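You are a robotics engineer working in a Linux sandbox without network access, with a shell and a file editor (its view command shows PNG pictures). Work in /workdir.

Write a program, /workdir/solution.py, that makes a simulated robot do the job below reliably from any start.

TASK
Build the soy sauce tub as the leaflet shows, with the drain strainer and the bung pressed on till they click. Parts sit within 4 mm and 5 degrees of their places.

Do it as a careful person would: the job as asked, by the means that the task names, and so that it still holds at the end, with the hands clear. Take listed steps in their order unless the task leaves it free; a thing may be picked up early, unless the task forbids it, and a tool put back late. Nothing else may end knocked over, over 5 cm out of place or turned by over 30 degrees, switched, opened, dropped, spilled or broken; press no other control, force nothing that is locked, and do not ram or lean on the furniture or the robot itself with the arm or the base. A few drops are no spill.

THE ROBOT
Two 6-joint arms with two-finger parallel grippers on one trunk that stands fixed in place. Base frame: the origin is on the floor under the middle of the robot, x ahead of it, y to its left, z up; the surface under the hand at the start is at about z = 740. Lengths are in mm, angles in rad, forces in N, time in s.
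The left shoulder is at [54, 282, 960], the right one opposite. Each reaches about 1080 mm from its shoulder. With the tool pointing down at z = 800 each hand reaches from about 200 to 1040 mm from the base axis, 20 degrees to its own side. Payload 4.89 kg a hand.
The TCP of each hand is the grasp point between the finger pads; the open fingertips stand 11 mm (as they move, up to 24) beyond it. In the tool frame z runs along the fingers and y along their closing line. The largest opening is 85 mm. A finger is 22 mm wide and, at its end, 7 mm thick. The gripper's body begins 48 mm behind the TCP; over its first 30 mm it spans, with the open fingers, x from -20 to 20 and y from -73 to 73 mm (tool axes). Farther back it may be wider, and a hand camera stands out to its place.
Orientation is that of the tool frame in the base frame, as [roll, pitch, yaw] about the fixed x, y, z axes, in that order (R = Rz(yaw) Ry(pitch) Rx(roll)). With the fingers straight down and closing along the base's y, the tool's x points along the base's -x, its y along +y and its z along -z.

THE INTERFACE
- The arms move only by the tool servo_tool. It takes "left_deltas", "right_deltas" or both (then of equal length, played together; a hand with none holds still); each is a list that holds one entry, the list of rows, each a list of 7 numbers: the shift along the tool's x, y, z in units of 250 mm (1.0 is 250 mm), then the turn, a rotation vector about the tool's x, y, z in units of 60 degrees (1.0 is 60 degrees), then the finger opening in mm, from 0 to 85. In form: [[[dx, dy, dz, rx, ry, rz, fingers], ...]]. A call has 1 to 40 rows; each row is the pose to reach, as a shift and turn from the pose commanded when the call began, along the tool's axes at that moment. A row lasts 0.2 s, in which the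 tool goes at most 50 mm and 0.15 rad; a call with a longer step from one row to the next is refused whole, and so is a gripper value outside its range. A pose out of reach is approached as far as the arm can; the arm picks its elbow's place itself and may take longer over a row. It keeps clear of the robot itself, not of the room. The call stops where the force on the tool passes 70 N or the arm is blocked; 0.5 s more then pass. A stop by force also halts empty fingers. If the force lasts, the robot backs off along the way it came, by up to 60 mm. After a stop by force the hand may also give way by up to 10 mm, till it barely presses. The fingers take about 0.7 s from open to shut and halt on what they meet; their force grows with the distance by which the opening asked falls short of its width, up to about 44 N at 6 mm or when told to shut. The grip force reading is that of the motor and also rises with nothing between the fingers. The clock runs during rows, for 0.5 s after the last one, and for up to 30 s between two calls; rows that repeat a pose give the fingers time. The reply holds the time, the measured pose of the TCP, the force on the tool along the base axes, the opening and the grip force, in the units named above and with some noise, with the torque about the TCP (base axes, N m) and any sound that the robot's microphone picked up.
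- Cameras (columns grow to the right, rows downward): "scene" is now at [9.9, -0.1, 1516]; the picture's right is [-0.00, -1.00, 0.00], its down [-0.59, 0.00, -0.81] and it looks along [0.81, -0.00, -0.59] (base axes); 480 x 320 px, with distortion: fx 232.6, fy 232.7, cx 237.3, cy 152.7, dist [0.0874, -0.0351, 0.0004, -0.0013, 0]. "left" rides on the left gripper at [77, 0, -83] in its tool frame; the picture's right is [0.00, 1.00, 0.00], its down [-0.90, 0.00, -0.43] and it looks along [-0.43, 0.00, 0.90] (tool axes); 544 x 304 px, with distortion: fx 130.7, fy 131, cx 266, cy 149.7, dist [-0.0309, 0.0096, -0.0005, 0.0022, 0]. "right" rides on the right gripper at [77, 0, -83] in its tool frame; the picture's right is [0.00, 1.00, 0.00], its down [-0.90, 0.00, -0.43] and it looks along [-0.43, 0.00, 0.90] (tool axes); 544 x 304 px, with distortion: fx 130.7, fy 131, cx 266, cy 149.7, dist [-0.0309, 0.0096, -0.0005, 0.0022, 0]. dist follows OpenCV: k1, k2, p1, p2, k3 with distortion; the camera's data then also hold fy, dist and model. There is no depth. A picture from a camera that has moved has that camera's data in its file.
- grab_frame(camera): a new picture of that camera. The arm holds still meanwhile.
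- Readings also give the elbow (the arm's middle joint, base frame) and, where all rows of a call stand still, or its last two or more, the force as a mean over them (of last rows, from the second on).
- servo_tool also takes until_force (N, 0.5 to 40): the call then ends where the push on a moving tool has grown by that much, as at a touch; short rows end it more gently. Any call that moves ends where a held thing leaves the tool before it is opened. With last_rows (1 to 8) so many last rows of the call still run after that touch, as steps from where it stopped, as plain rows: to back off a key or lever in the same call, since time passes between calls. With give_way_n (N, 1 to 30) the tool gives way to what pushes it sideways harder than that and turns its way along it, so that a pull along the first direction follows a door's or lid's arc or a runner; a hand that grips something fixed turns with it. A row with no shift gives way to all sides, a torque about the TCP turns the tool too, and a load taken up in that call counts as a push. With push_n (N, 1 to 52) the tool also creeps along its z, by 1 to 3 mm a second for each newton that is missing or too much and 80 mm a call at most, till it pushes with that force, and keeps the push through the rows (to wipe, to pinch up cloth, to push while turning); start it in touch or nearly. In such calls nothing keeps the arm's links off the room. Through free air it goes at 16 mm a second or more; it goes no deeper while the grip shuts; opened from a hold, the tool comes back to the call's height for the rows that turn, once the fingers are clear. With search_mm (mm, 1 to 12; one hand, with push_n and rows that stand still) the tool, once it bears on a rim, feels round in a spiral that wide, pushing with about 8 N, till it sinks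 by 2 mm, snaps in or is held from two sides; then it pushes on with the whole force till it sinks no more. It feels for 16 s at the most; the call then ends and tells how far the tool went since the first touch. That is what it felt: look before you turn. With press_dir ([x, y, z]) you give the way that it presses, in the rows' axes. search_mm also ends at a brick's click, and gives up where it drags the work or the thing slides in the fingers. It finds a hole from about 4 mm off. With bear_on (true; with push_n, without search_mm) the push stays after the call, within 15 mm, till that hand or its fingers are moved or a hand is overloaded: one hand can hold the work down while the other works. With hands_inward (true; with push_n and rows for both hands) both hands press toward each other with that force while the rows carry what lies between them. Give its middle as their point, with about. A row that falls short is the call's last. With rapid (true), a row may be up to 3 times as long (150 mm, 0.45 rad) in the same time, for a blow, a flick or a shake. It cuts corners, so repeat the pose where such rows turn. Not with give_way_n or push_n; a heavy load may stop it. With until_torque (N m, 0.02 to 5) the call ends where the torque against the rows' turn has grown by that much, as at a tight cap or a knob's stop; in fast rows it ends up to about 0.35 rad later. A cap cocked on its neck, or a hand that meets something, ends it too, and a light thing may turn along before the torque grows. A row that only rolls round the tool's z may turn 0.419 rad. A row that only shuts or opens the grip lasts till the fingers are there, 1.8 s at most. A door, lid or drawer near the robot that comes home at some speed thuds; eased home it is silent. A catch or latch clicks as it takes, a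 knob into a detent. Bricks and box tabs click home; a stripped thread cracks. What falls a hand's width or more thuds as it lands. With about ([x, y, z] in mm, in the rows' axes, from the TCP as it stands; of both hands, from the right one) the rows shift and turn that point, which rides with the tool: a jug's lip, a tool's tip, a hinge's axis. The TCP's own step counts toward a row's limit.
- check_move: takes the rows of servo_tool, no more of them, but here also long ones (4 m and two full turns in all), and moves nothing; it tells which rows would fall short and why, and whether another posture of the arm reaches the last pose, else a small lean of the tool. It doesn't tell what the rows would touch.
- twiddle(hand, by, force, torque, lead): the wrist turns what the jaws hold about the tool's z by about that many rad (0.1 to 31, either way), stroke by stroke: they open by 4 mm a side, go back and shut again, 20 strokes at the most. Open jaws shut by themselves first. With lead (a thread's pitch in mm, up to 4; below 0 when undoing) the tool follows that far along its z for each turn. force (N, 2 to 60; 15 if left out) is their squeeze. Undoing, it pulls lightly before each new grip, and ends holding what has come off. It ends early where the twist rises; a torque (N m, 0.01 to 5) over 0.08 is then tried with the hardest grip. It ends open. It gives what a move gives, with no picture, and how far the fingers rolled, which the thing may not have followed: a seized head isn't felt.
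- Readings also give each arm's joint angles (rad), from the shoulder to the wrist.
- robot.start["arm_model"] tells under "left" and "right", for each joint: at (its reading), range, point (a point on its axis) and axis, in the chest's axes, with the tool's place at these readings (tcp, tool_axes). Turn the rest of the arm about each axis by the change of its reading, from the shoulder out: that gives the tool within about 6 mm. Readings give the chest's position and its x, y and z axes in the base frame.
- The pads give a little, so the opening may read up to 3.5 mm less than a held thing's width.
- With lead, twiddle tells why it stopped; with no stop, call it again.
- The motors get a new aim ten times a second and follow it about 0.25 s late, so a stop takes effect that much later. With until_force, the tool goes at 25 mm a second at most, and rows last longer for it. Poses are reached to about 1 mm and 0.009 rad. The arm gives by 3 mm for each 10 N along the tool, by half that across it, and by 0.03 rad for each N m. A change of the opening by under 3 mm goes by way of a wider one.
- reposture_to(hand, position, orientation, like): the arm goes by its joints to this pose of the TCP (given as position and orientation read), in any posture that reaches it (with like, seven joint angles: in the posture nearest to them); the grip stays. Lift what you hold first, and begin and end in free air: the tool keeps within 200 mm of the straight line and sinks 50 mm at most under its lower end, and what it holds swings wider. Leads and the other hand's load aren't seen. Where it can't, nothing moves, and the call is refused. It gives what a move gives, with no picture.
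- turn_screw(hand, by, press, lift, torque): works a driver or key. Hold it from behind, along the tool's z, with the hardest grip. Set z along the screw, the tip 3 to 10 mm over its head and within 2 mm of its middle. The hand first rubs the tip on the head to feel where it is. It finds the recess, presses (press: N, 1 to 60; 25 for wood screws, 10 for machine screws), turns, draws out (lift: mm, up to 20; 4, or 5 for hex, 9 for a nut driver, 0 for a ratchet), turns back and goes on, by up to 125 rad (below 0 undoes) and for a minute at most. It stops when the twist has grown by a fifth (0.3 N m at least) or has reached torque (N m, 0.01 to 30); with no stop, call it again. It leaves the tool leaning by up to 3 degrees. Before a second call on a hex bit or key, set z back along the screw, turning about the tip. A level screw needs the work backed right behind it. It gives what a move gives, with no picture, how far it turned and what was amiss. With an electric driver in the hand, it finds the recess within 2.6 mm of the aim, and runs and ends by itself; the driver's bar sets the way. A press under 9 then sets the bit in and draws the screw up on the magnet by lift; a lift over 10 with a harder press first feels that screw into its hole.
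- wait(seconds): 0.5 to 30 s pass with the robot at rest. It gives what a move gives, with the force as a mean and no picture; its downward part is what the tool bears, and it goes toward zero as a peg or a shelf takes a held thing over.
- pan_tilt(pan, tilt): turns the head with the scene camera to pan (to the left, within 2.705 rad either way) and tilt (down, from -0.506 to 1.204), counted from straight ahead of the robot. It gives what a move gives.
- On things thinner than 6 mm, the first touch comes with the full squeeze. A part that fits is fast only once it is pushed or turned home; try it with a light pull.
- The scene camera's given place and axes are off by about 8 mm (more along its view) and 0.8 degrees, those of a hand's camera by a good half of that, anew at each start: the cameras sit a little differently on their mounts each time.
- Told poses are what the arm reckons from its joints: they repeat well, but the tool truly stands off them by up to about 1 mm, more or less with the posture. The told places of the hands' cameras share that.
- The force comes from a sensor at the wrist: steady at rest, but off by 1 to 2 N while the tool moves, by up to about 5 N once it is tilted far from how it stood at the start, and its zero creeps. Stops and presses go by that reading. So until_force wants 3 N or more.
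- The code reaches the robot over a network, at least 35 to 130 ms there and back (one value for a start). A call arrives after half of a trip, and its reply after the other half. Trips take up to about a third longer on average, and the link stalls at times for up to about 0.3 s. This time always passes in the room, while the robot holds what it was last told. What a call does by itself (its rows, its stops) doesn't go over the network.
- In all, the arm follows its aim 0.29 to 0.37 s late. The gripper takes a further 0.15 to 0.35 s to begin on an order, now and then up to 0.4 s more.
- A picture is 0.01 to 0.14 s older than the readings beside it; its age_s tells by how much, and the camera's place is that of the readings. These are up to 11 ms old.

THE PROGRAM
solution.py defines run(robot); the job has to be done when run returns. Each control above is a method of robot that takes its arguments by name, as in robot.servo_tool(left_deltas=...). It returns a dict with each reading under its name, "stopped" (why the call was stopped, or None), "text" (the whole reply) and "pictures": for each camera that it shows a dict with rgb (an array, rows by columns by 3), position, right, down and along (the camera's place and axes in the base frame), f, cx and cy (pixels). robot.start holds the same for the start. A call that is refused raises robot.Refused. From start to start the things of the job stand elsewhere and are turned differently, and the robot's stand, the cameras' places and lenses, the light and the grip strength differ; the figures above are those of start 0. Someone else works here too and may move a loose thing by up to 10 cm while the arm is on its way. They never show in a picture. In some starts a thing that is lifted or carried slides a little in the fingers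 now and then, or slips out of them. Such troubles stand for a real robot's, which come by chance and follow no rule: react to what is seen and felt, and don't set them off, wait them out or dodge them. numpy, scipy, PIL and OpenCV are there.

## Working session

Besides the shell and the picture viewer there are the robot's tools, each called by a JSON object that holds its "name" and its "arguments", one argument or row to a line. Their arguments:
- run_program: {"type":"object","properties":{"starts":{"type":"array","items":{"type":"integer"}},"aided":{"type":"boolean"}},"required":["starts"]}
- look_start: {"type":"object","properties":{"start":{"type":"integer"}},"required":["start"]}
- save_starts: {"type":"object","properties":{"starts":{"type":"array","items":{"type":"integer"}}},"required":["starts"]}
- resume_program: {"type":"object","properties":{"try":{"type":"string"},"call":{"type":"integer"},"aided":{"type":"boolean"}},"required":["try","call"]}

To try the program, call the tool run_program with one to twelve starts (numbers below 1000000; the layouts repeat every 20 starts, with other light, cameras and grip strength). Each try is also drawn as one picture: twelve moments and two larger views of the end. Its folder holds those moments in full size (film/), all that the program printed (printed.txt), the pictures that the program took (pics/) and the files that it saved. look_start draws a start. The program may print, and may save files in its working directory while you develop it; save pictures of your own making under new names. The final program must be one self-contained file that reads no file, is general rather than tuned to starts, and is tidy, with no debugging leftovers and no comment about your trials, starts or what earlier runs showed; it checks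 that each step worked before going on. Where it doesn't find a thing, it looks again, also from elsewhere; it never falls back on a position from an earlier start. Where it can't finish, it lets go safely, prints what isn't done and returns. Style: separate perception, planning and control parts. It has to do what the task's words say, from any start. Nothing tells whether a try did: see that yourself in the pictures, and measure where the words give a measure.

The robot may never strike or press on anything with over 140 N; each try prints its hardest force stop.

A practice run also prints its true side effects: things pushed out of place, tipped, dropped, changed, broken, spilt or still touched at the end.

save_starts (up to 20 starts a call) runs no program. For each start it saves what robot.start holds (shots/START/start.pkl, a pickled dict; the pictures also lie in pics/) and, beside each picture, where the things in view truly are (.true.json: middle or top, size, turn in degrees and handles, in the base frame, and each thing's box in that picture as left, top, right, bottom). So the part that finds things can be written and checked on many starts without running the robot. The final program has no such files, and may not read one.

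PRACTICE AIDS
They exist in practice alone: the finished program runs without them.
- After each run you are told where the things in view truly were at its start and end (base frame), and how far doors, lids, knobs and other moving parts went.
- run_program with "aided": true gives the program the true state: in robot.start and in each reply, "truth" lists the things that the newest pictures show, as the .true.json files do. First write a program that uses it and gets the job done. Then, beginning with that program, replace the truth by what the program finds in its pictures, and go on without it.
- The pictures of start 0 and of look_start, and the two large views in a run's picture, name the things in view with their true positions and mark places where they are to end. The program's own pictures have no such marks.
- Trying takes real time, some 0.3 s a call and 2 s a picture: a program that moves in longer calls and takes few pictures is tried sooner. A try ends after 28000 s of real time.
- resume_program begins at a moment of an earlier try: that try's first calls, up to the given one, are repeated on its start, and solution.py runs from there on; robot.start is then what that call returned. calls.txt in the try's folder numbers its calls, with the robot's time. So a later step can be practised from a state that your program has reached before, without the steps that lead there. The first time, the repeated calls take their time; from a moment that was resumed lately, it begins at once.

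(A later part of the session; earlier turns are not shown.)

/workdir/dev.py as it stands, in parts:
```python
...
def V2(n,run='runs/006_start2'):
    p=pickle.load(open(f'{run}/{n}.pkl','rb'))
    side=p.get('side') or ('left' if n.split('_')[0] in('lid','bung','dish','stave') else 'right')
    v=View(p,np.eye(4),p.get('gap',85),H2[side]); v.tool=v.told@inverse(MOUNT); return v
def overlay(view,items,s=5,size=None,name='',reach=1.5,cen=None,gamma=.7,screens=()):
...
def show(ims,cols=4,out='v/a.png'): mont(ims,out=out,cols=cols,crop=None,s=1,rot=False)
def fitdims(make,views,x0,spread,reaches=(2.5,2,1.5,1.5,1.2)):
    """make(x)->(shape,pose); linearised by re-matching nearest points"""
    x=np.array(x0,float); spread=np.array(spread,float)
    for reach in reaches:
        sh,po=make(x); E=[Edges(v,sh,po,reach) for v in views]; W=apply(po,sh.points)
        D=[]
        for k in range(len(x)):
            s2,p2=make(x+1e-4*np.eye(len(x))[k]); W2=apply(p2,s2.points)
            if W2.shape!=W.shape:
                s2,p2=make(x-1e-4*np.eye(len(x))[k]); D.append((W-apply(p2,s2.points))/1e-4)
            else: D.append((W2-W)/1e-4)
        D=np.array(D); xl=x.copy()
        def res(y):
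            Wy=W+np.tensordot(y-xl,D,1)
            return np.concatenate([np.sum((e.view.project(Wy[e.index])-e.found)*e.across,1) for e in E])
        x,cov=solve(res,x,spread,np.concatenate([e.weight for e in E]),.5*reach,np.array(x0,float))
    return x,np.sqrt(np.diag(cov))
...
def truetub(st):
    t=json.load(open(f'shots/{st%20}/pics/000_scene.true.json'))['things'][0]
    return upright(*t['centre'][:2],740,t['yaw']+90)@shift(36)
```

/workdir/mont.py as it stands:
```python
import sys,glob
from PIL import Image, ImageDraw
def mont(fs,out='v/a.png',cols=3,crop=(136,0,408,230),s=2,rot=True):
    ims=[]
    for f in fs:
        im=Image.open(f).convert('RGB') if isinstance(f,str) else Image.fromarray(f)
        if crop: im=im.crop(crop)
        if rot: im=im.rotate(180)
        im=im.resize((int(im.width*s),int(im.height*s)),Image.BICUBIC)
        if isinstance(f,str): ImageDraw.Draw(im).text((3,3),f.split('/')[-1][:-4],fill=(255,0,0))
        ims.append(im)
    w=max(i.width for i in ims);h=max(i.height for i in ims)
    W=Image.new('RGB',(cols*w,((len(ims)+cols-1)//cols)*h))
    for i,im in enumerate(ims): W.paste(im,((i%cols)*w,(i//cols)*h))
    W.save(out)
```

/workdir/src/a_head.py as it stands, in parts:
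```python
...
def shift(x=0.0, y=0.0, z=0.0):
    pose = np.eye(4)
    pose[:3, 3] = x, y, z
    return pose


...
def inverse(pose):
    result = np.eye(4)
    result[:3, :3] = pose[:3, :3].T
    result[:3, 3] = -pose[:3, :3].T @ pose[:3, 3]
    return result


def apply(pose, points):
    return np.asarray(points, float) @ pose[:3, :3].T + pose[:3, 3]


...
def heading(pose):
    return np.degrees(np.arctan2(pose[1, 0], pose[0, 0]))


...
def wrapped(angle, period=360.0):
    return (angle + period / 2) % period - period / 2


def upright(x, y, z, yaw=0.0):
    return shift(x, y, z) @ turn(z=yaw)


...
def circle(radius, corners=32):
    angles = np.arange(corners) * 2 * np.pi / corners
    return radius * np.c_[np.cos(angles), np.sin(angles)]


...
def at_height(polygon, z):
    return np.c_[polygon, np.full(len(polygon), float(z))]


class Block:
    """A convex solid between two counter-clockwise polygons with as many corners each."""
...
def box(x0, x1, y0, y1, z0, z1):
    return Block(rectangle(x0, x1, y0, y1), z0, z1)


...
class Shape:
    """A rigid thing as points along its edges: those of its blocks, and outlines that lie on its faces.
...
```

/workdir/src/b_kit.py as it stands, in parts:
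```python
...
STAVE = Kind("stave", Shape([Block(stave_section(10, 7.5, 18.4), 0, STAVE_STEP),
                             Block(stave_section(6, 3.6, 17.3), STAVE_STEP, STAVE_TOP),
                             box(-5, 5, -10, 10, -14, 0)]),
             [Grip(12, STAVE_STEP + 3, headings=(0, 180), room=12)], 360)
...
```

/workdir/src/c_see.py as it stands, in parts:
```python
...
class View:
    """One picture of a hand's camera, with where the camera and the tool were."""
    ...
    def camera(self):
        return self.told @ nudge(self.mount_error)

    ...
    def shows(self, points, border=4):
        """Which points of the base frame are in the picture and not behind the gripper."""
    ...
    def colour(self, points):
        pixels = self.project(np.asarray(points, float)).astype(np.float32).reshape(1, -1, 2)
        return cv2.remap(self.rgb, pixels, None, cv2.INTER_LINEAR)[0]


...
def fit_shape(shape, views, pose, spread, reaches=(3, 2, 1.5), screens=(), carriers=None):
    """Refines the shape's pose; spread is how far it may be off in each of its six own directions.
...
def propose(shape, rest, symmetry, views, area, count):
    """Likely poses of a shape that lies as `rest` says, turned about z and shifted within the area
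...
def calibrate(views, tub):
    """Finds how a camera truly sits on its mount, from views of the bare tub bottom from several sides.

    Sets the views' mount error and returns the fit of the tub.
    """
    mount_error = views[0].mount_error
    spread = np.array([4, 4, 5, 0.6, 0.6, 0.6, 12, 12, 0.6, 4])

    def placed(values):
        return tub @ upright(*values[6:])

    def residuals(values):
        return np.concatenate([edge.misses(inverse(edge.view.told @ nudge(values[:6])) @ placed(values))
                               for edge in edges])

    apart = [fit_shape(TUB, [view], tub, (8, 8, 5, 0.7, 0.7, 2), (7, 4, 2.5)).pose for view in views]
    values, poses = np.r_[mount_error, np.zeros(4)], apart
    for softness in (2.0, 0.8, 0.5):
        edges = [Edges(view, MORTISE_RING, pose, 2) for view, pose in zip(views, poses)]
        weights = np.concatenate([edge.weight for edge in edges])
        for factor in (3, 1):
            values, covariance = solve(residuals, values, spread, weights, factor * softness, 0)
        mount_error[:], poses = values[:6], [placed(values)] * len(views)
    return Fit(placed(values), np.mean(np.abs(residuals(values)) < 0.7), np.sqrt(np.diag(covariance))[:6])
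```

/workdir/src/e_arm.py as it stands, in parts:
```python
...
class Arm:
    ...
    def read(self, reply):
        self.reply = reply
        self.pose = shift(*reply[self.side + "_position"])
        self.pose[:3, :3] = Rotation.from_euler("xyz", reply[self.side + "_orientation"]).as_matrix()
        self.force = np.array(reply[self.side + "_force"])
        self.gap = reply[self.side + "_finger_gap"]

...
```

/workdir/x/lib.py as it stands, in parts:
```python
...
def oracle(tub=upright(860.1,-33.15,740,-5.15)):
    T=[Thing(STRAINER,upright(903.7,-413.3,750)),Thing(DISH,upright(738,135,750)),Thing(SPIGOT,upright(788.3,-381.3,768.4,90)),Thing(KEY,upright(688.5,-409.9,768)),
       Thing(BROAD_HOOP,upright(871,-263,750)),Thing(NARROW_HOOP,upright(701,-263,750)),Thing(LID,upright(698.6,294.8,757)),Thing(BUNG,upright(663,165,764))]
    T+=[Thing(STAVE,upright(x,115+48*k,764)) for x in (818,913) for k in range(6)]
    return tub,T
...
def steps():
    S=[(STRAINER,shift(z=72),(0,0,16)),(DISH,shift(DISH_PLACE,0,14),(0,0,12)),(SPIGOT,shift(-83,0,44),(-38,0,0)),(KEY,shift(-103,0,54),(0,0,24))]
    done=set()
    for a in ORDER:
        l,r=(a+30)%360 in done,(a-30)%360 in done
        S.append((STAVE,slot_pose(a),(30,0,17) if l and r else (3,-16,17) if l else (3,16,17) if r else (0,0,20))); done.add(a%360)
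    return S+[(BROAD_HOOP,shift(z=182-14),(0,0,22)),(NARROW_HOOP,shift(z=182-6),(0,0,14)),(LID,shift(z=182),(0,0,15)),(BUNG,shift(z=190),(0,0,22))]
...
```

{"name": "run_program", "arguments": {
  "starts": [0,5,12,4]
}}

```text
start 0: the program ran to its end; ended at 47 s after 32 calls; force stops 0; side effects: none; picture: runs/011_start0/film.png
truly, at the start (base frame, mm): tub bottom middle [836.0, -36.0, 780.0], turned -81.0 degrees; stave middle [819.0, 354.0, 812.0], turned -90.0 degrees; stave middle [819.0, 306.0, 812.0], turned -90.0 degrees; stave middle [819.0, 258.0, 812.0], turned -90.0 degrees; stave middle [819.0, 210.0, 812.0], turned -90.0 degrees; stave middle [818.0, 162.0, 812.0], turned -90.0 degrees; stave middle [818.0, 114.0, 812.0], turned -90.0 degrees; stave middle [914.0, 354.0, 812.0], turned -90.0 degrees; stave middle [914.0, 306.0, 812.0], turned -90.0 degrees; stave middle [914.0, 258.0, 812.0], turned -90.0 degrees; stave middle [914.0, 210.0, 812.0], turned -90.0 degrees; stave middle [913.0, 162.0, 812.0], turned -90.0 degrees; stave middle [913.0, 114.0, 812.0], turned -90.0 degrees; broad hoop middle [868.0, -255.0, 763.0], turned -89.0 degrees; narrow hoop middle [698.0, -259.0, 758.0], turned -89.0 degrees; drip dish middle [736.0, 134.0, 757.0], turned -90.0 degrees
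truly, at the end (base frame, mm): tub bottom middle [836.0, -36.0, 780.0], turned -81.0 degrees; stave middle [819.0, 354.0, 812.0], turned -90.0 degrees; stave middle [819.0, 306.0, 812.0], turned -90.0 degrees; stave middle [819.0, 258.0, 812.0], turned -90.0 degrees; stave middle [819.0, 210.0, 812.0], turned -90.0 degrees; stave middle [818.0, 162.0, 812.0], turned -90.0 degrees; stave middle [818.0, 114.0, 812.0], turned -90.0 degrees; stave middle [914.0, 354.0, 812.0], turned -90.0 degrees; stave middle [914.0, 306.0, 812.0], turned -90.0 degrees; stave middle [914.0, 258.0, 812.0], turned -90.0 degrees; stave middle [914.0, 210.0, 812.0], turned -90.0 degrees; stave middle [913.0, 162.0, 812.0], turned -90.0 degrees; stave middle [913.0, 114.0, 812.0], turned -90.0 degrees; broad hoop middle [868.0, -255.0, 763.0], turned -89.0 degrees; narrow hoop middle [698.0, -259.0, 758.0], turned -89.0 degrees; drip dish middle [736.0, 134.0, 757.0], turned -90.0 degrees
[np.float64(0.28), np.float64(0.13), np.float64(0.12)] [867.97 -29.03] 9.411764705882353
[-1.01  2.18  4.07 -0.21 -0.01 -0.46] [0.64 0.41 0.25 0.1  0.18 0.2 ] [871.33 -30.04 739.96] 9.17 0.98
[  2.83   1.54 -11.08  -0.38  -0.07   0.29] [0.7  0.45 0.27 0.11 0.19 0.2 ] [871.74 -30.97 740.13] 9.04 0.99

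start 5: the program ran to its end; ended at 48 s after 32 calls; force stops 0; side effects: none; picture: runs/011_start5/film.png
truly, at the start (base frame, mm): tub bottom middle [813.0, -32.0, 780.0], turned -90.0 degrees; stave middle [820.0, 355.0, 812.0], turned -90.0 degrees; stave middle [820.0, 307.0, 812.0], turned -90.0 degrees; stave middle [820.0, 259.0, 812.0], turned -90.0 degrees; stave middle [820.0, 211.0, 812.0], turned -90.0 degrees; stave middle [820.0, 163.0, 812.0], turned -90.0 degrees; stave middle [820.0, 115.0, 812.0], turned -90.0 degrees; stave middle [915.0, 355.0, 812.0], turned -90.0 degrees; stave middle [915.0, 307.0, 812.0], turned -90.0 degrees; stave middle [915.0, 259.0, 812.0], turned -90.0 degrees; stave middle [915.0, 211.0, 812.0], turned -90.0 degrees; stave middle [915.0, 163.0, 812.0], turned -90.0 degrees; stave middle [915.0, 115.0, 812.0], turned -90.0 degrees; broad hoop middle [871.0, -263.0, 763.0], turned -90.0 degrees; narrow hoop middle [701.0, -263.0, 758.0], turned -90.0 degrees; drip dish middle [738.0, 135.0, 757.0], turned -90.0 degrees
truly, at the end (base frame, mm): tub bottom middle [813.0, -32.0, 780.0], turned -90.0 degrees; stave middle [820.0, 355.0, 812.0], turned -90.0 degrees; stave middle [820.0, 307.0, 812.0], turned -90.0 degrees; stave middle [820.0, 259.0, 812.0], turned -90.0 degrees; stave middle [820.0, 211.0, 812.0], turned -90.0 degrees; stave middle [820.0, 163.0, 812.0], turned -90.0 degrees; stave middle [820.0, 115.0, 812.0], turned -90.0 degrees; stave middle [915.0, 355.0, 812.0], turned -90.0 degrees; stave middle [915.0, 307.0, 812.0], turned -90.0 degrees; stave middle [915.0, 259.0, 812.0], turned -90.0 degrees; stave middle [915.0, 211.0, 812.0], turned -90.0 degrees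; stave middle [915.0, 163.0, 812.0], turned -90.0 degrees; stave middle [915.0, 115.0, 812.0], turned -90.0 degrees; broad hoop middle [871.0, -263.0, 763.0], turned -90.0 degrees; narrow hoop middle [701.0, -263.0, 758.0], turned -90.0 degrees; drip dish middle [738.0, 135.0, 757.0], turned -90.0 degrees
[np.float64(0.29), np.float64(0.13), np.float64(0.12)] [843.97 -26.03] 0.0
[-6.11  3.96  0.39  0.04 -0.25  0.03] [0.64 0.42 0.25 0.11 0.18 0.2 ] [850.06 -31.07 740.83] -0.02 0.99
[-5.36 -0.69 -7.76 -0.4  -0.36  0.37] [0.7  0.45 0.28 0.11 0.19 0.21] [849.25 -31.46 739.43] 0.08 0.97

start 12: the program ran to its end; ended at 50 s after 32 calls; force stops 0; side effects: none; picture: runs/011_start12/film.png
truly, at the start (base frame, mm): tub bottom middle [790.0, -73.0, 780.0], turned -90.0 degrees; stave middle [820.0, 355.0, 812.0], turned -90.0 degrees; stave middle [820.0, 307.0, 812.0], turned -90.0 degrees; stave middle [820.0, 259.0, 812.0], turned -90.0 degrees; stave middle [820.0, 211.0, 812.0], turned -90.0 degrees; stave middle [820.0, 163.0, 812.0], turned -90.0 degrees; stave middle [820.0, 115.0, 812.0], turned -90.0 degrees; stave middle [915.0, 355.0, 812.0], turned -90.0 degrees; stave middle [915.0, 307.0, 812.0], turned -90.0 degrees; stave middle [915.0, 259.0, 812.0], turned -90.0 degrees; stave middle [915.0, 211.0, 812.0], turned -90.0 degrees; stave middle [915.0, 163.0, 812.0], turned -90.0 degrees; stave middle [915.0, 115.0, 812.0], turned -90.0 degrees; broad hoop middle [871.0, -263.0, 763.0], turned -90.0 degrees; narrow hoop middle [701.0, -263.0, 758.0], turned -90.0 degrees; drip dish middle [738.0, 135.0, 757.0], turned -90.0 degrees
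truly, at the end (base frame, mm): tub bottom middle [790.0, -73.0, 780.0], turned -90.0 degrees; stave middle [820.0, 355.0, 812.0], turned -90.0 degrees; stave middle [820.0, 307.0, 812.0], turned -90.0 degrees; stave middle [820.0, 259.0, 812.0], turned -90.0 degrees; stave middle [820.0, 211.0, 812.0], turned -90.0 degrees; stave middle [820.0, 163.0, 812.0], turned -90.0 degrees; stave middle [820.0, 115.0, 812.0], turned -90.0 degrees; stave middle [915.0, 355.0, 812.0], turned -90.0 degrees; stave middle [915.0, 307.0, 812.0], turned -90.0 degrees; stave middle [915.0, 259.0, 812.0], turned -90.0 degrees; stave middle [915.0, 211.0, 812.0], turned -90.0 degrees; stave middle [915.0, 163.0, 812.0], turned -90.0 degrees; stave middle [915.0, 115.0, 812.0], turned -90.0 degrees; broad hoop middle [871.0, -263.0, 763.0], turned -90.0 degrees; narrow hoop middle [701.0, -263.0, 758.0], turned -90.0 degrees; drip dish middle [738.0, 135.0, 757.0], turned -90.0 degrees
[np.float64(0.24), np.float64(0.14), np.float64(0.12)] [828.97 -68.03] 0.0
[-1.36 -4.12 -4.08 -0.54 -0.03 -0.29] [0.7  0.44 0.26 0.11 0.19 0.2 ] [826.54 -72.07 740.27] -0.02 0.97
[-2.95  2.75  0.5  -0.28  0.04  0.09] [0.65 0.4  0.24 0.1  0.19 0.19] [825.78 -74.65 740.35] -0.31 0.98

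start 4: the program ran to its end; ended at 47 s after 32 calls; force stops 0; side effects: none; picture: runs/011_start4/film.png
truly, at the start (base frame, mm): tub bottom middle [832.0, -32.0, 780.0], turned -92.0 degrees; stave middle [820.0, 355.0, 812.0], turned -90.0 degrees; stave middle [820.0, 307.0, 812.0], turned -90.0 degrees; stave middle [820.0, 259.0, 812.0], turned -90.0 degrees; stave middle [820.0, 211.0, 812.0], turned -90.0 degrees; stave middle [820.0, 163.0, 812.0], turned -90.0 degrees; stave middle [820.0, 115.0, 812.0], turned -90.0 degrees; stave middle [915.0, 355.0, 812.0], turned -90.0 degrees; stave middle [915.0, 307.0, 812.0], turned -90.0 degrees; stave middle [915.0, 259.0, 812.0], turned -90.0 degrees; stave middle [915.0, 211.0, 812.0], turned -90.0 degrees; stave middle [915.0, 163.0, 812.0], turned -90.0 degrees; stave middle [915.0, 115.0, 812.0], turned -90.0 degrees; broad hoop middle [867.0, -256.0, 763.0], turned -90.0 degrees; narrow hoop middle [697.0, -257.0, 758.0], turned -90.0 degrees; drip dish middle [738.0, 135.0, 757.0], turned -90.0 degrees
truly, at the end (base frame, mm): tub bottom middle [832.0, -32.0, 780.0], turned -92.0 degrees; stave middle [820.0, 355.0, 812.0], turned -90.0 degrees; stave middle [820.0, 307.0, 812.0], turned -90.0 degrees; stave middle [820.0, 259.0, 812.0], turned -90.0 degrees; stave middle [820.0, 211.0, 812.0], turned -90.0 degrees; stave middle [820.0, 163.0, 812.0], turned -90.0 degrees; stave middle [820.0, 115.0, 812.0], turned -90.0 degrees; stave middle [915.0, 355.0, 812.0], turned -90.0 degrees; stave middle [915.0, 307.0, 812.0], turned -90.0 degrees; stave middle [915.0, 259.0, 812.0], turned -90.0 degrees; stave middle [915.0, 211.0, 812.0], turned -90.0 degrees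; stave middle [915.0, 163.0, 812.0], turned -90.0 degrees; stave middle [915.0, 115.0, 812.0], turned -90.0 degrees; broad hoop middle [867.0, -256.0, 763.0], turned -90.0 degrees; narrow hoop middle [697.0, -257.0, 758.0], turned -90.0 degrees; drip dish middle [738.0, 135.0, 757.0], turned -90.0 degrees
[np.float64(0.28), np.float64(0.15), np.float64(0.12)] [867.97 -32.03] -2.352941176470579
[ 1.91 -2.3   6.03 -0.5  -0.61 -0.23] [0.61 0.36 0.23 0.09 0.18 0.18] [867.51 -33.32 740.06] -1.82 0.99
[-2.14 -0.72 -1.75 -0.45 -0.42  0.14] [0.66 0.41 0.25 0.1  0.18 0.19] [866.76 -32.94 740.47] -2.1 0.98
```

```bash
cd /workdir; ls -ld --time-style=full-iso runs/01[1-4]*/film.png runs/01[1-4]*/right_s0.pkl
```

```text
-rw-r--r-- 1 agent agent 1217680 1970-01-01 00:00:00.000000000 +0000 runs/011_start0/film.png
-rw-r--r-- 1 agent agent  496953 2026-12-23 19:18:37.565538011 +0000 runs/011_start0/right_s0.pkl
-rw-r--r-- 1 agent agent 1244341 1970-01-01 00:00:00.000000000 +0000 runs/011_start12/film.png
-rw-r--r-- 1 agent agent  496953 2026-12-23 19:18:36.860353447 +0000 runs/011_start12/right_s0.pkl
-rw-r--r-- 1 agent agent 1256030 1970-01-01 00:00:00.000000000 +0000 runs/011_start4/film.png
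-rw-r--r-- 1 agent agent  496953 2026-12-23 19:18:35.371891912 +0000 runs/011_start4/right_s0.pkl
-rw-r--r-- 1 agent agent 1254223 1970-01-01 00:00:00.000000000 +0000 runs/011_start5/film.png
-rw-r--r-- 1 agent agent  496953 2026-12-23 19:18:37.326886671 +0000 runs/011_start5/right_s0.pkl
```

```bash
cd /workdir
sed -i 's/spread = np.array(\[4, 4, 5, 0.6, 0.6, 0.6, 12, 12, 0.6, 4\])/spread = np.array([5, 5, 8, 0.6, 0.6, 0.6, 12, 12, 0.6, 4])/; s/(8, 8, 5, 0.7, 0.7, 2), (7, 4, 2.5)/(8, 8, 8, 0.7, 0.7, 2), (7, 4, 2.5)/' src/c_see.py
cat >> dev.py <<'E'
def loadview(f,m):
    p=pickle.load(open(f,'rb')); return View(p,p['tool'],p['gap'],m)
def survey(st):
    r=f'runs/011_start{st}'; S=[];C=[]; tubs=[]
    for side in ('right','left'):
        m=np.zeros(6); c=[loadview(f,m) for f in sorted(glob.glob(f'{r}/{side}_c*.pkl'))]; tubs.append(calibrate(c,truetub(st)).pose)
        C+=c; S+=[loadview(f,m) for f in sorted(glob.glob(f'{r}/{side}_s*.pkl'))]
    return S,C,tubs
E
cat > t8.py <<'E'
from dev import *
exec(open('x/lib.py').read())
_,T=oracle(); AREA=(560,980,-620,560)
for st in (0,5,12,4):
    S,C,tubs=survey(st); print('start',st)
    for t in T[:9]:
        k=t.kind; t0=time.time()
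        P=propose(k.shape,shift(z=t.pose[2,3]),k.symmetry,S,AREA,16 if k is STAVE else 4); t1=time.time()
        print(' ',k.name,'%.1fs'%(t1-t0),*['%.2f(%.0f,%.0f,%.0f)'%(s,p[0,3],p[1,3],wrapped(heading(p))) for s,p in P])
show([(255*v.rgb[::-1,::-1]).astype(np.uint8) for v in S+C[:1]+C[5:6]],3)
E
python t8.py
```

```text
start 0
  drain strainer 0.5s 0.57(662,165,0) 0.42(902,-404,0) 0.40(740,136,0) 0.38(730,135,0)
  drip dish 0.2s 0.76(737,135,0) 0.36(749,-48,0) 0.35(902,-404,0) 0.35(667,168,0)
  spigot 0.6s 0.39(637,291,-95) 0.38(786,-375,91) 0.37(672,290,-91) 0.35(639,305,91)
  spigot key 0.3s 0.58(739,321,0) 0.57(656,321,0) 0.52(739,267,0) 0.52(656,292,0)
  broad hoop 0.2s 0.70(868,-255,0) 0.46(705,-263,0) 0.38(692,-265,0) 0.37(707,294,0)
  narrow hoop 0.3s 0.66(697,-260,0) 0.63(865,-263,0) 0.52(863,-242,0) 0.49(697,295,0)
  lid 1.0s 0.64(698,293,0) 0.44(695,-257,107) 0.41(866,-257,117) 0.41(700,-267,92)
  bung 0.2s 0.67(660,163,0) 0.62(690,-401,0) 0.38(891,-23,0) 0.34(786,-356,0)
  stave 0.6s 0.43(680,289,175) 0.42(848,-264,109) 0.40(761,-327,44) 0.40(871,-263,76) 0.39(664,309,0) 0.39(697,-267,98) 0.38(680,306,175) 0.38(883,-269,55) 0.38(716,79,-76) 0.38(800,-260,87) 0.37(955,-254,-55) 0.37(688,-270,109) 0.36(824,352,-175) 0.36(785,321,98) 0.36(746,-254,98) 0.36(911,352,0)
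start 5
  drain strainer 0.4s 0.68(664,166,0) 0.49(902,-413,0) 0.43(731,141,0) 0.36(692,-411,0)
  drip dish 0.2s 0.65(737,136,0) 0.44(902,-414,0) 0.39(725,-30,0) 0.39(667,169,0)
  spigot 0.6s 0.42(787,-381,91) 0.39(639,291,-95) 0.37(640,321,-95) 0.36(640,305,91)
  spigot key 0.3s 0.57(740,321,0) 0.57(658,321,0) 0.52(658,294,0) 0.52(658,309,0)
  broad hoop 0.2s 0.73(872,-263,0) 0.47(707,-269,0) 0.34(709,296,0) 0.30(851,-45,0)
  narrow hoop 0.2s 0.69(870,-268,0) 0.63(700,-263,0) 0.61(702,-273,0) 0.55(867,-250,0)
  lid 0.9s 0.63(700,295,0) 0.44(871,-266,104) 0.43(700,-260,107) 0.42(701,-272,92)
  bung 0.2s 0.67(662,164,0) 0.60(690,-404,0) 0.43(864,-23,0) 0.32(726,140,0)
  stave 0.6s 0.47(913,304,0) 0.44(713,-237,-87) 0.42(763,-333,33) 0.42(851,-269,109) 0.41(911,355,0) 0.40(682,286,175) 0.40(872,-267,76) 0.40(698,-272,98) 0.40(865,-267,87) 0.40(800,-146,-44) 0.40(713,-227,87) 0.40(817,307,0) 0.39(757,-321,22) 0.39(833,-281,142) 0.39(886,-273,55) 0.38(734,-237,-87)
start 12
  drain strainer 0.4s 0.64(664,166,0) 0.47(902,-413,0) 0.40(733,142,0) 0.36(733,133,0)
  drip dish 0.2s 0.71(737,135,0) 0.47(701,-71,0) 0.42(902,-411,0) 0.40(667,165,0)
  spigot 0.6s 0.44(789,-381,91) 0.38(717,-189,-4) 0.36(717,-166,0) 0.36(640,323,-95)
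  spigot key 0.3s 0.57(659,321,0) 0.57(742,321,0) 0.54(688,31,90) 0.52(740,268,0)
  broad hoop 0.2s 0.70(872,-262,0) 0.59(859,-269,0) 0.50(707,-265,0) 0.43(695,-267,0)
  narrow hoop 0.2s 0.67(868,-266,0) 0.66(699,-268,0) 0.53(867,-250,0) 0.49(699,295,0)
  lid 0.9s 0.63(700,295,0) 0.44(698,-258,120) 0.44(871,-264,79) 0.43(700,-271,92)
  bung 0.2s 0.66(662,164,0) 0.65(689,-404,0) 0.53(837,-74,0) 0.37(731,139,0)
  stave 0.5s 0.43(683,286,175) 0.42(758,-329,33) 0.42(752,-320,22) 0.41(695,-267,98) 0.41(697,-255,87) 0.41(925,102,0) 0.41(913,304,0) 0.41(817,306,0) 0.40(848,-266,109) 0.40(791,-150,-33) 0.40(818,258,0) 0.39(697,-245,87) 0.39(700,72,-87) 0.39(751,-257,98) 0.39(911,354,0) 0.39(685,301,175)
start 4
  drain strainer 0.4s 0.65(662,166,0) 0.54(899,-407,0) 0.38(731,144,0) 0.37(739,141,0)
  drip dish 0.2s 0.71(737,135,0) 0.49(898,-407,0) 0.41(743,-27,0) 0.37(667,168,0)
  spigot 0.6s 0.43(783,-375,91) 0.39(637,291,-95) 0.38(751,83,-178) 0.37(670,284,-95)
  spigot key 0.3s 0.56(658,321,0) 0.55(740,322,0) 0.52(656,303,0) 0.51(739,268,0)
  broad hoop 0.2s 0.75(866,-257,0) 0.49(704,-262,0) 0.41(690,-263,0) 0.37(709,296,0)
  narrow hoop 0.2s 0.69(865,-261,0) 0.69(695,-258,0) 0.57(862,-243,0) 0.53(697,295,0)
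  lid 0.8s 0.66(698,295,0) 0.46(695,-255,107) 0.46(866,-258,92) 0.45(694,-264,98)
  bung 0.2s 0.67(660,164,0) 0.59(686,-400,0) 0.35(728,142,0) 0.35(888,-28,0)
  stave 0.5s 0.44(848,-264,109) 0.44(758,-329,44) 0.43(841,-267,120) 0.43(911,304,0) 0.42(682,288,175) 0.42(866,-263,76) 0.41(880,-269,55) 0.41(719,-227,87) 0.40(718,-236,-87) 0.39(890,-279,33) 0.39(856,351,87) 0.39(925,103,0) 0.39(817,306,0) 0.38(695,-267,98) 0.38(682,300,175) 0.38(824,355,-175)
```

View /workdir/v/a.png

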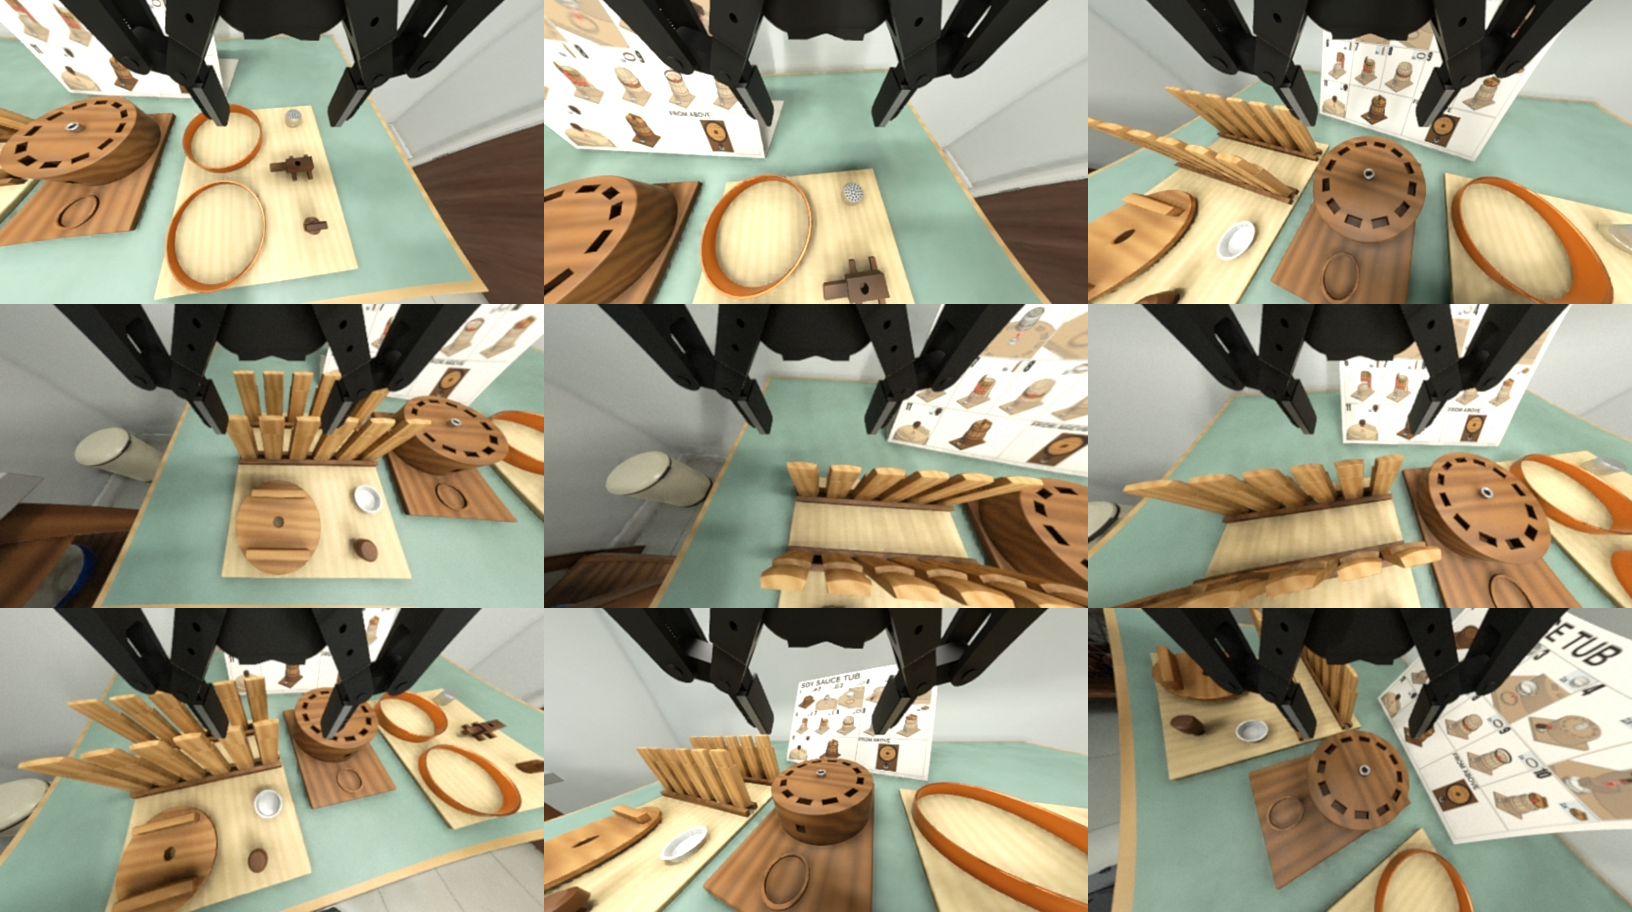

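```bash
cd /workdir; cat > t9.py <<'E'
from dev import *
exec(open('x/lib.py').read())
_,T=oracle()
def feat(c):
    l=np.log(c+.02); return np.stack([l[...,0]-l[...,1],l[...,2]-l[...,1],l[...,1]],-1)
disc=lambda r0,r1,z:np.vstack([at_height(circle(r,16),z) for r in np.linspace(r0,r1,3)])
R={}
for st in (0,5,12,4):
    S,C,tubs=survey(st); dr=shift(-2,7) if st in(0,4) else np.eye(4)
    items={'drum':apply(tubs[0],disc(20,50,72)),'board':apply(tubs[0],[[x,y,14] for x in(-150,-120,-95) for y in(-70,-50,50,70)]),
     'strainer':apply(dr@T[0].pose,disc(3,11,26)),'dish':apply(T[1].pose,disc(3,14,8)),'spigot':apply(dr@T[2].pose,[[x,y,8] for x in(-42,-35,-8) for y in(-5,0,5)]),
     'lid':apply(T[6].pose,disc(15,30,8)),'bung':apply(T[7].pose,disc(1,7,14)),'stave':np.vstack([apply(t.pose,[[0,y,z] for y in(-8,0,8) for z in(60,100)]) for t in T[8:]]),
     'hoop':apply(dr@T[4].pose,disc(76,77,13)),'tray':np.vstack([apply(dr@T[5].pose,disc(10,30,0)),[[630+k,220,750] for k in range(40)]]),'table':np.array([[600,y,740] for y in range(-400,400,20)],float)}
    for side,Vs,Cs in (('r',S[:3],C[:4]),('l',S[3:],C[4:])):
        ref=np.median(feat(np.vstack([v.colour(items['drum'][v.shows(items['drum'])]) for v in Cs])),0)
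        print(st,side,'drum',ref,'levels',[round(float(np.percentile(v.rgb[...,1],90)),2) for v in Vs+Cs])
        for n,p in items.items():
            for v in Vs:
                ok=v.shows(p)&(np.linalg.norm(p-v.camera[:3,3],axis=1)<380)
                if ok.sum()>5: R.setdefault(n,[]).append(feat(v.colour(p[ok]))-ref)
for n,l in R.items():
    a=np.vstack(l); m=np.array([np.median(x,0) for x in l]); print(n,'med',np.median(a,0),'p10',np.percentile(a,10,0),'p90',np.percentile(a,90,0),'between',m.std(0))
ims=[]
for st in range(20):
    ims.append(np.array(Image.open(f'shots/{st}/pics/000_left.png').convert('RGB'))[::-1,::-1][90:290,110:430])
show(ims,5)
E
python t9.py
```

```text
0 r drum [ 0.3  -0.35 -1.02] levels [0.69, 0.66, 0.78, 0.73, 0.75, 0.69, 0.75]
0 l drum [ 0.37 -0.42 -0.97] levels [0.72, 0.67, 0.74, 0.73, 0.8, 0.8, 0.7, 0.85]
5 r drum [ 0.31 -0.39 -0.88] levels [0.74, 0.77, 0.87, 0.79, 0.84, 0.87, 0.73]
5 l drum [ 0.42 -0.46 -0.86] levels [0.83, 0.76, 0.73, 0.73, 0.9, 0.71, 0.8, 0.86]
12 r drum [ 0.33 -0.43 -0.88] levels [0.85, 0.8, 0.84, 0.8, 0.88, 0.78, 0.93]
12 l drum [ 0.41 -0.48 -0.83] levels [0.78, 0.74, 0.84, 0.75, 0.8, 0.8, 0.87, 0.82]
4 r drum [ 0.32 -0.43 -0.71] levels [0.94, 0.97, 0.92, 0.93, 1.0, 0.95, 1.0]
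4 l drum [ 0.33 -0.44 -0.85] levels [0.82, 0.84, 0.88, 0.84, 0.76, 0.91, 0.88, 0.84]
drum med [-0.    0.    0.14] p10 [-0.04 -0.04 -0.18] p90 [0.02 0.08 0.28] between [0.01 0.02 0.12]
board med [-0.02  0.06  0.17] p10 [-0.05  0.01  0.03] p90 [-0.    0.12  0.27] between [0.01 0.02 0.06]
strainer med [-0.33  0.37  0.34] p10 [-0.34  0.33  0.25] p90 [-0.31  0.39  0.42] between [0.   0.01 0.05]
dish med [-0.33  0.39  0.82] p10 [-0.39  0.38  0.65] p90 [-0.32  0.43  0.89] between [0.03 0.02 0.09]
spigot med [-0.    0.13 -0.49] p10 [-0.11  0.05 -0.63] p90 [ 0.04  0.24 -0.19] between [0.05 0.06 0.16]
bung med [-0.05  0.15 -0.02] p10 [-0.08  0.06 -0.21] p90 [0.   0.22 0.17] between [0.03 0.06 0.12]
stave med [-0.04 -0.1   0.13] p10 [-0.09 -0.23 -0.22] p90 [0.02 0.01 0.42] between [0.01 0.04 0.1 ]
hoop med [ 0.23 -0.39 -0.14] p10 [-0.04 -0.69 -0.4 ] p90 [0.33 0.   0.23] between [0.06 0.12 0.07]
tray med [-0.24  0.18  0.69] p10 [-0.3   0.11  0.41] p90 [-0.21  0.2   0.77] between [0.03 0.04 0.13]
lid med [-0.02 -0.02  0.17] p10 [-0.06 -0.15 -0.14] p90 [0.02 0.03 0.38] between [0.02 0.05 0.14]
table med [-0.46  0.33  0.59] p10 [-0.5   0.31  0.44] p90 [-0.45  0.35  0.69] between [0.01 0.01 0.07]
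```

View /workdir/v/a.png

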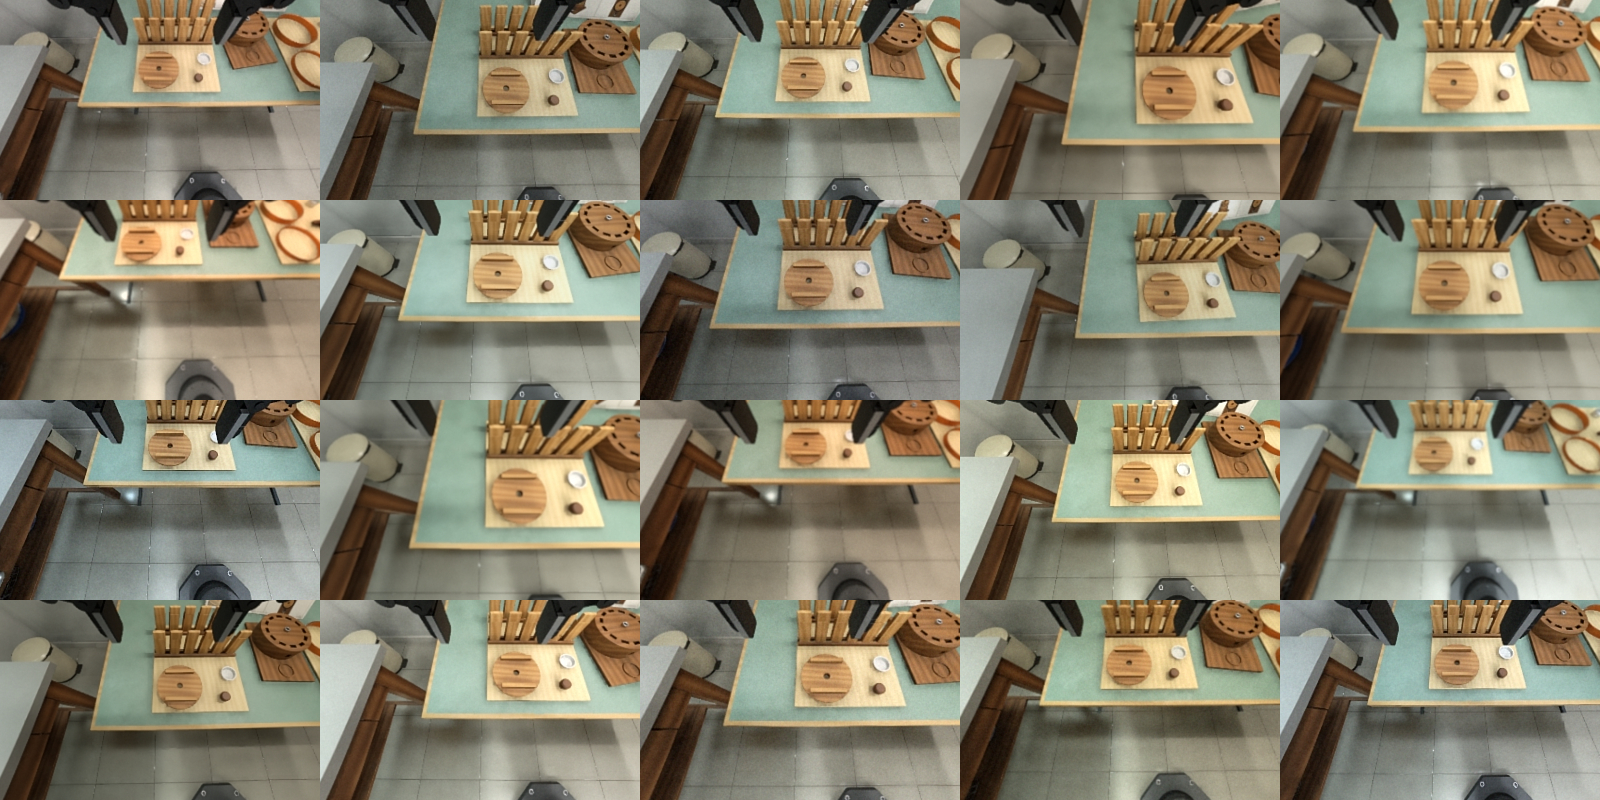

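```bash
cd /workdir; cat > t10.py <<'E'
from dev import *
exec(open('x/lib.py').read())
r='runs/010_start2'; tub,T=oracle(); S=steps(); ims=[]
none=Shape([box(0,.01,0,.01,0,.01)])
for n in (6,9,12,13):
    kind,target,off=S[n]; v=V2(f'out{n}',r); P=tub@target
    ims.append(overlay(v,[(STAVE.shape,P)],s=7 if n<13 else 7,size=(400,400),cen=apply(P,[0,0,100]),name=str(n)))
    ims.append(overlay(v,[(none,P)],s=7,size=(400,400),cen=apply(P,[0,0,100])))
S,C,tubs=survey(4)
for v,c in ((S[4],(818,307,874)),(S[3],(818,307,874))):
    ims.append(overlay(v,[(STAVE.shape,upright(818,307,764))],s=6,size=(400,400),cen=c))
    ims.append(overlay(v,[(none,upright(818,307,764))],s=6,size=(400,400),cen=c))
show(ims,4)
E
python t10.py
```

```text
(no output)
```

View /workdir/v/a.png

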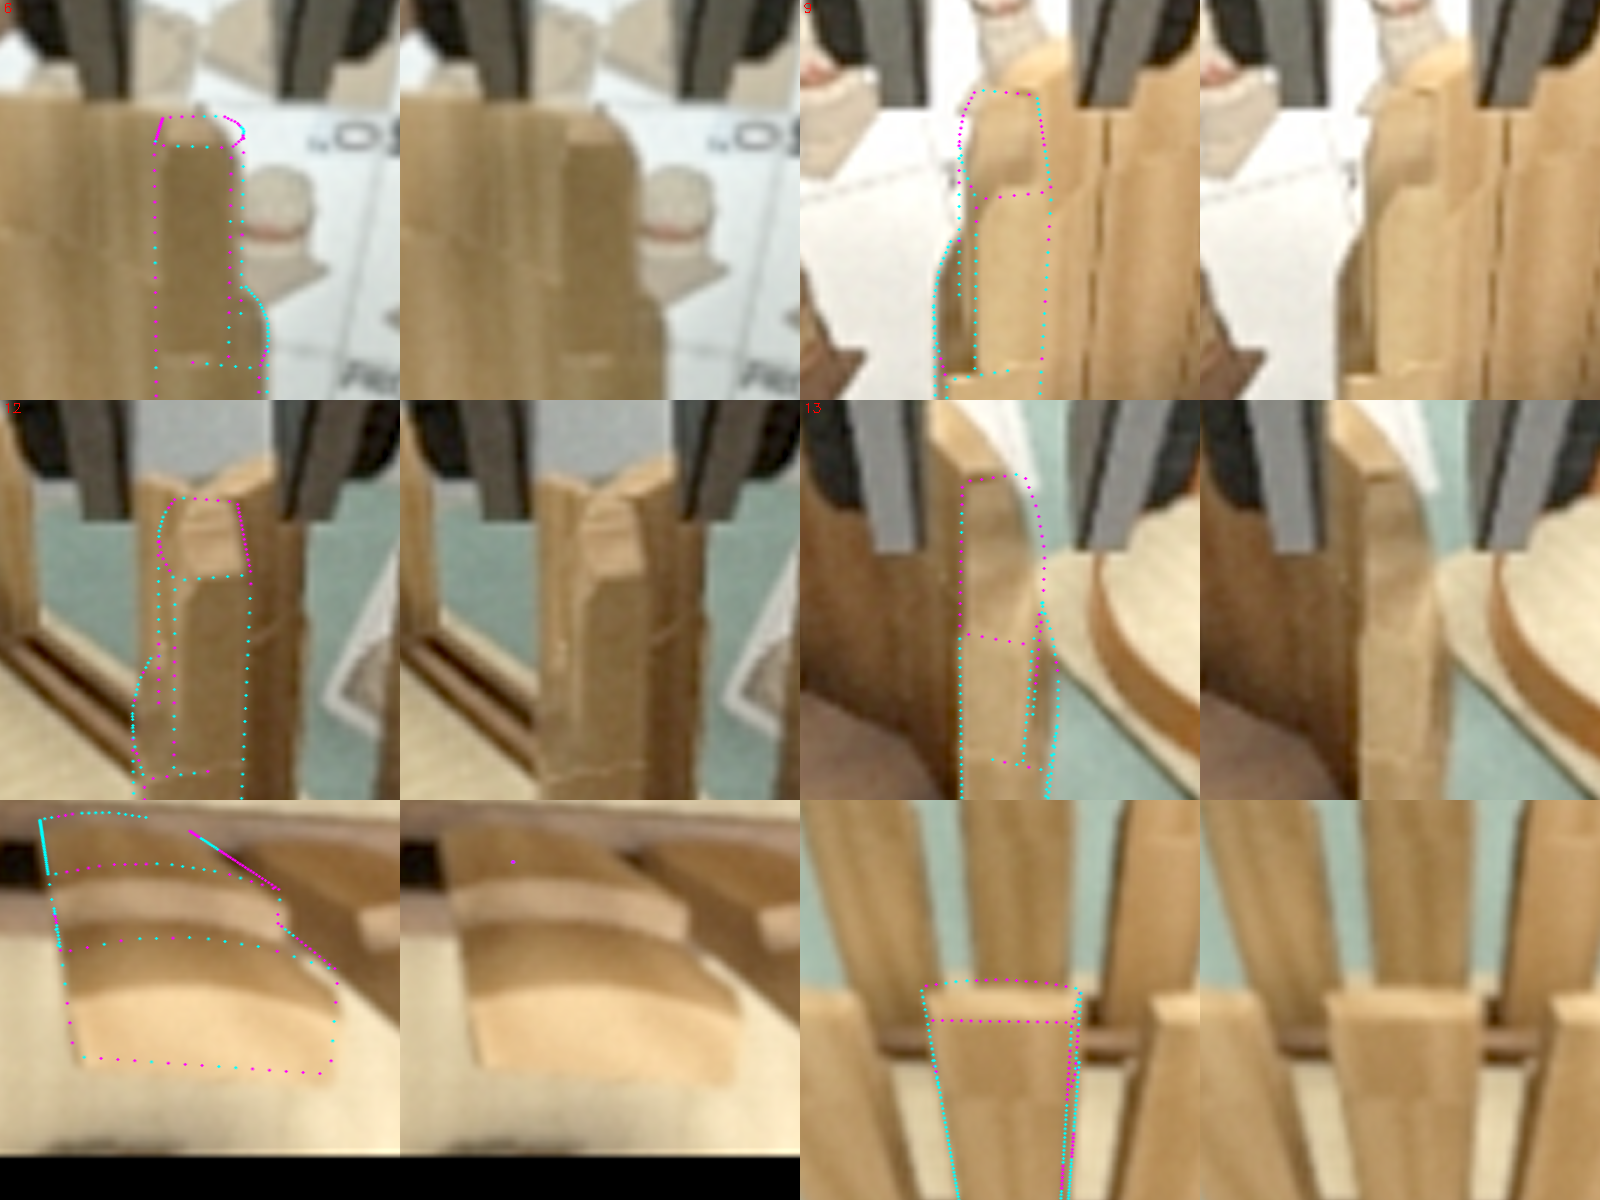

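```bash
cd /workdir; cat > t10.py <<'E'
from dev import *
exec(open('x/lib.py').read())
r='runs/010_start2'; tub,T=oracle(); S=steps()
def sec(xi,r,g):
    a=np.radians(15)-g/r; t=np.linspace(-a,a,5); wi=(64+xi)*np.tan(np.radians(15))-g
    return np.vstack([(xi,-wi),np.c_[r*np.cos(t)-64,r*np.sin(t)],(xi,wi)])
def blocks(x):
    xi,g,r0,r1,r2,zs,zc,zt,tl,tw,tt=x
    return [Block(sec(xi,r0,g),0,zs),Block(sec(xi,r1,g),zs,zc),Block(sec(xi,r1,g),zc,zt,sec(xi,r2,g)),box(-tt,tt,-tw,tw,-tl,0)]
x=np.array([-5.8,.4,74,70,67,82,106,110,14,10,5])+.013
V=[];P=[]
for n in range(4,14):
    kind,target,off=S[n]; V.append(V2(f'in{n}',r)); P.append(tub@target@shift(*off))
    if n!=10: V.append(V2(f'out{n}',r)); P.append(tub@target)
for k in range(5): V.append(V2(f'ten{k}','runs/007_start2')); P.append(upright(700,0,1010-862+764,45*k)@shift(-2))
Sv,C,tubs=survey(4)
import copy
for v,c in ((Sv[4],(818,307)),(Sv[4],(818,355)),(Sv[5],(818,115)),(Sv[5],(818,163)),(Sv[3],(818,307)),(Sv[3],(818,259))): V.append(v); P.append(upright(*c,764))
for it in range(4):
    sh=Shape(blocks(x)); W=[]; sup=[]
    for v,p in zip(V,P):
        f=fit_shape(sh,[v],p,[1.5,1.5,.8,.6,.6,.7],(2.5,2,1.5)); w=copy.copy(v); w.told=inverse(f.pose)@v.told; w.tool=inverse(f.pose)@v.tool; W.append(w); sup.append(f.support)
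    x,s=fitdims(lambda x:(Shape(blocks(x)),np.eye(4)),W,x,[1]*11,(1.5,1.2)); print(x,np.mean(sup))
E
python t10.py
```

```text
Traceback (most recent call last):
  File "/workdir/t10.py", line 23, in <module>
    x,s=fitdims(lambda x:(Shape(blocks(x)),np.eye(4)),W,x,[1]*11,(1.5,1.2)); print(x,np.mean(sup))
        ~~~~~~~^^^^^^^^^^^^^^^^^^^^^^^^^^^^^^^^^^^^^^^^^^^^^^^^^^^^^^^^^^^^
  File "/workdir/dev.py", line 39, in fitdims
    s2,p2=make(x-1e-4*np.eye(len(x))[k]); D.append((W-apply(p2,s2.points))/1e-4)
                                                    ~^~~~~~~~~~~~~~~~~~~~
ValueError: operands could not be broadcast together with shapes (573,3) (569,3) 
```

```bash
cd /workdir; python - <<'E'
s=open('dev.py').read()
a=s.index("            if W2.shape!=W.shape:"); b=s.index("        D=np.array(D)")
s=s[:a]+"""            from scipy.spatial import cKDTree
            d,j=cKDTree(W2).query(W); D.append((W2[j]-W)/1e-4*(d<1e-2)[:,None])
"""+s[b:]
open('dev.py','w').write(s)
E
python t10.py
```

```text
[ -5.7    0.39  73.96  69.58  67.07  81.81 105.52 110.12  13.93   9.93   5.07] 0.7879721232034078
[ -5.65   0.39  73.91  69.4   67.09  81.71 105.45 110.15  13.89   9.89   5.07] 0.7984391947808012
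[ -5.64   0.38  73.88  69.3   67.1   81.69 105.37 110.15  13.84   9.87   5.06] 0.8041515553451113
[ -5.65   0.39  73.85  69.25  67.1   81.67 105.31 110.14  13.81   9.86   5.05] 0.8046006198948319
```

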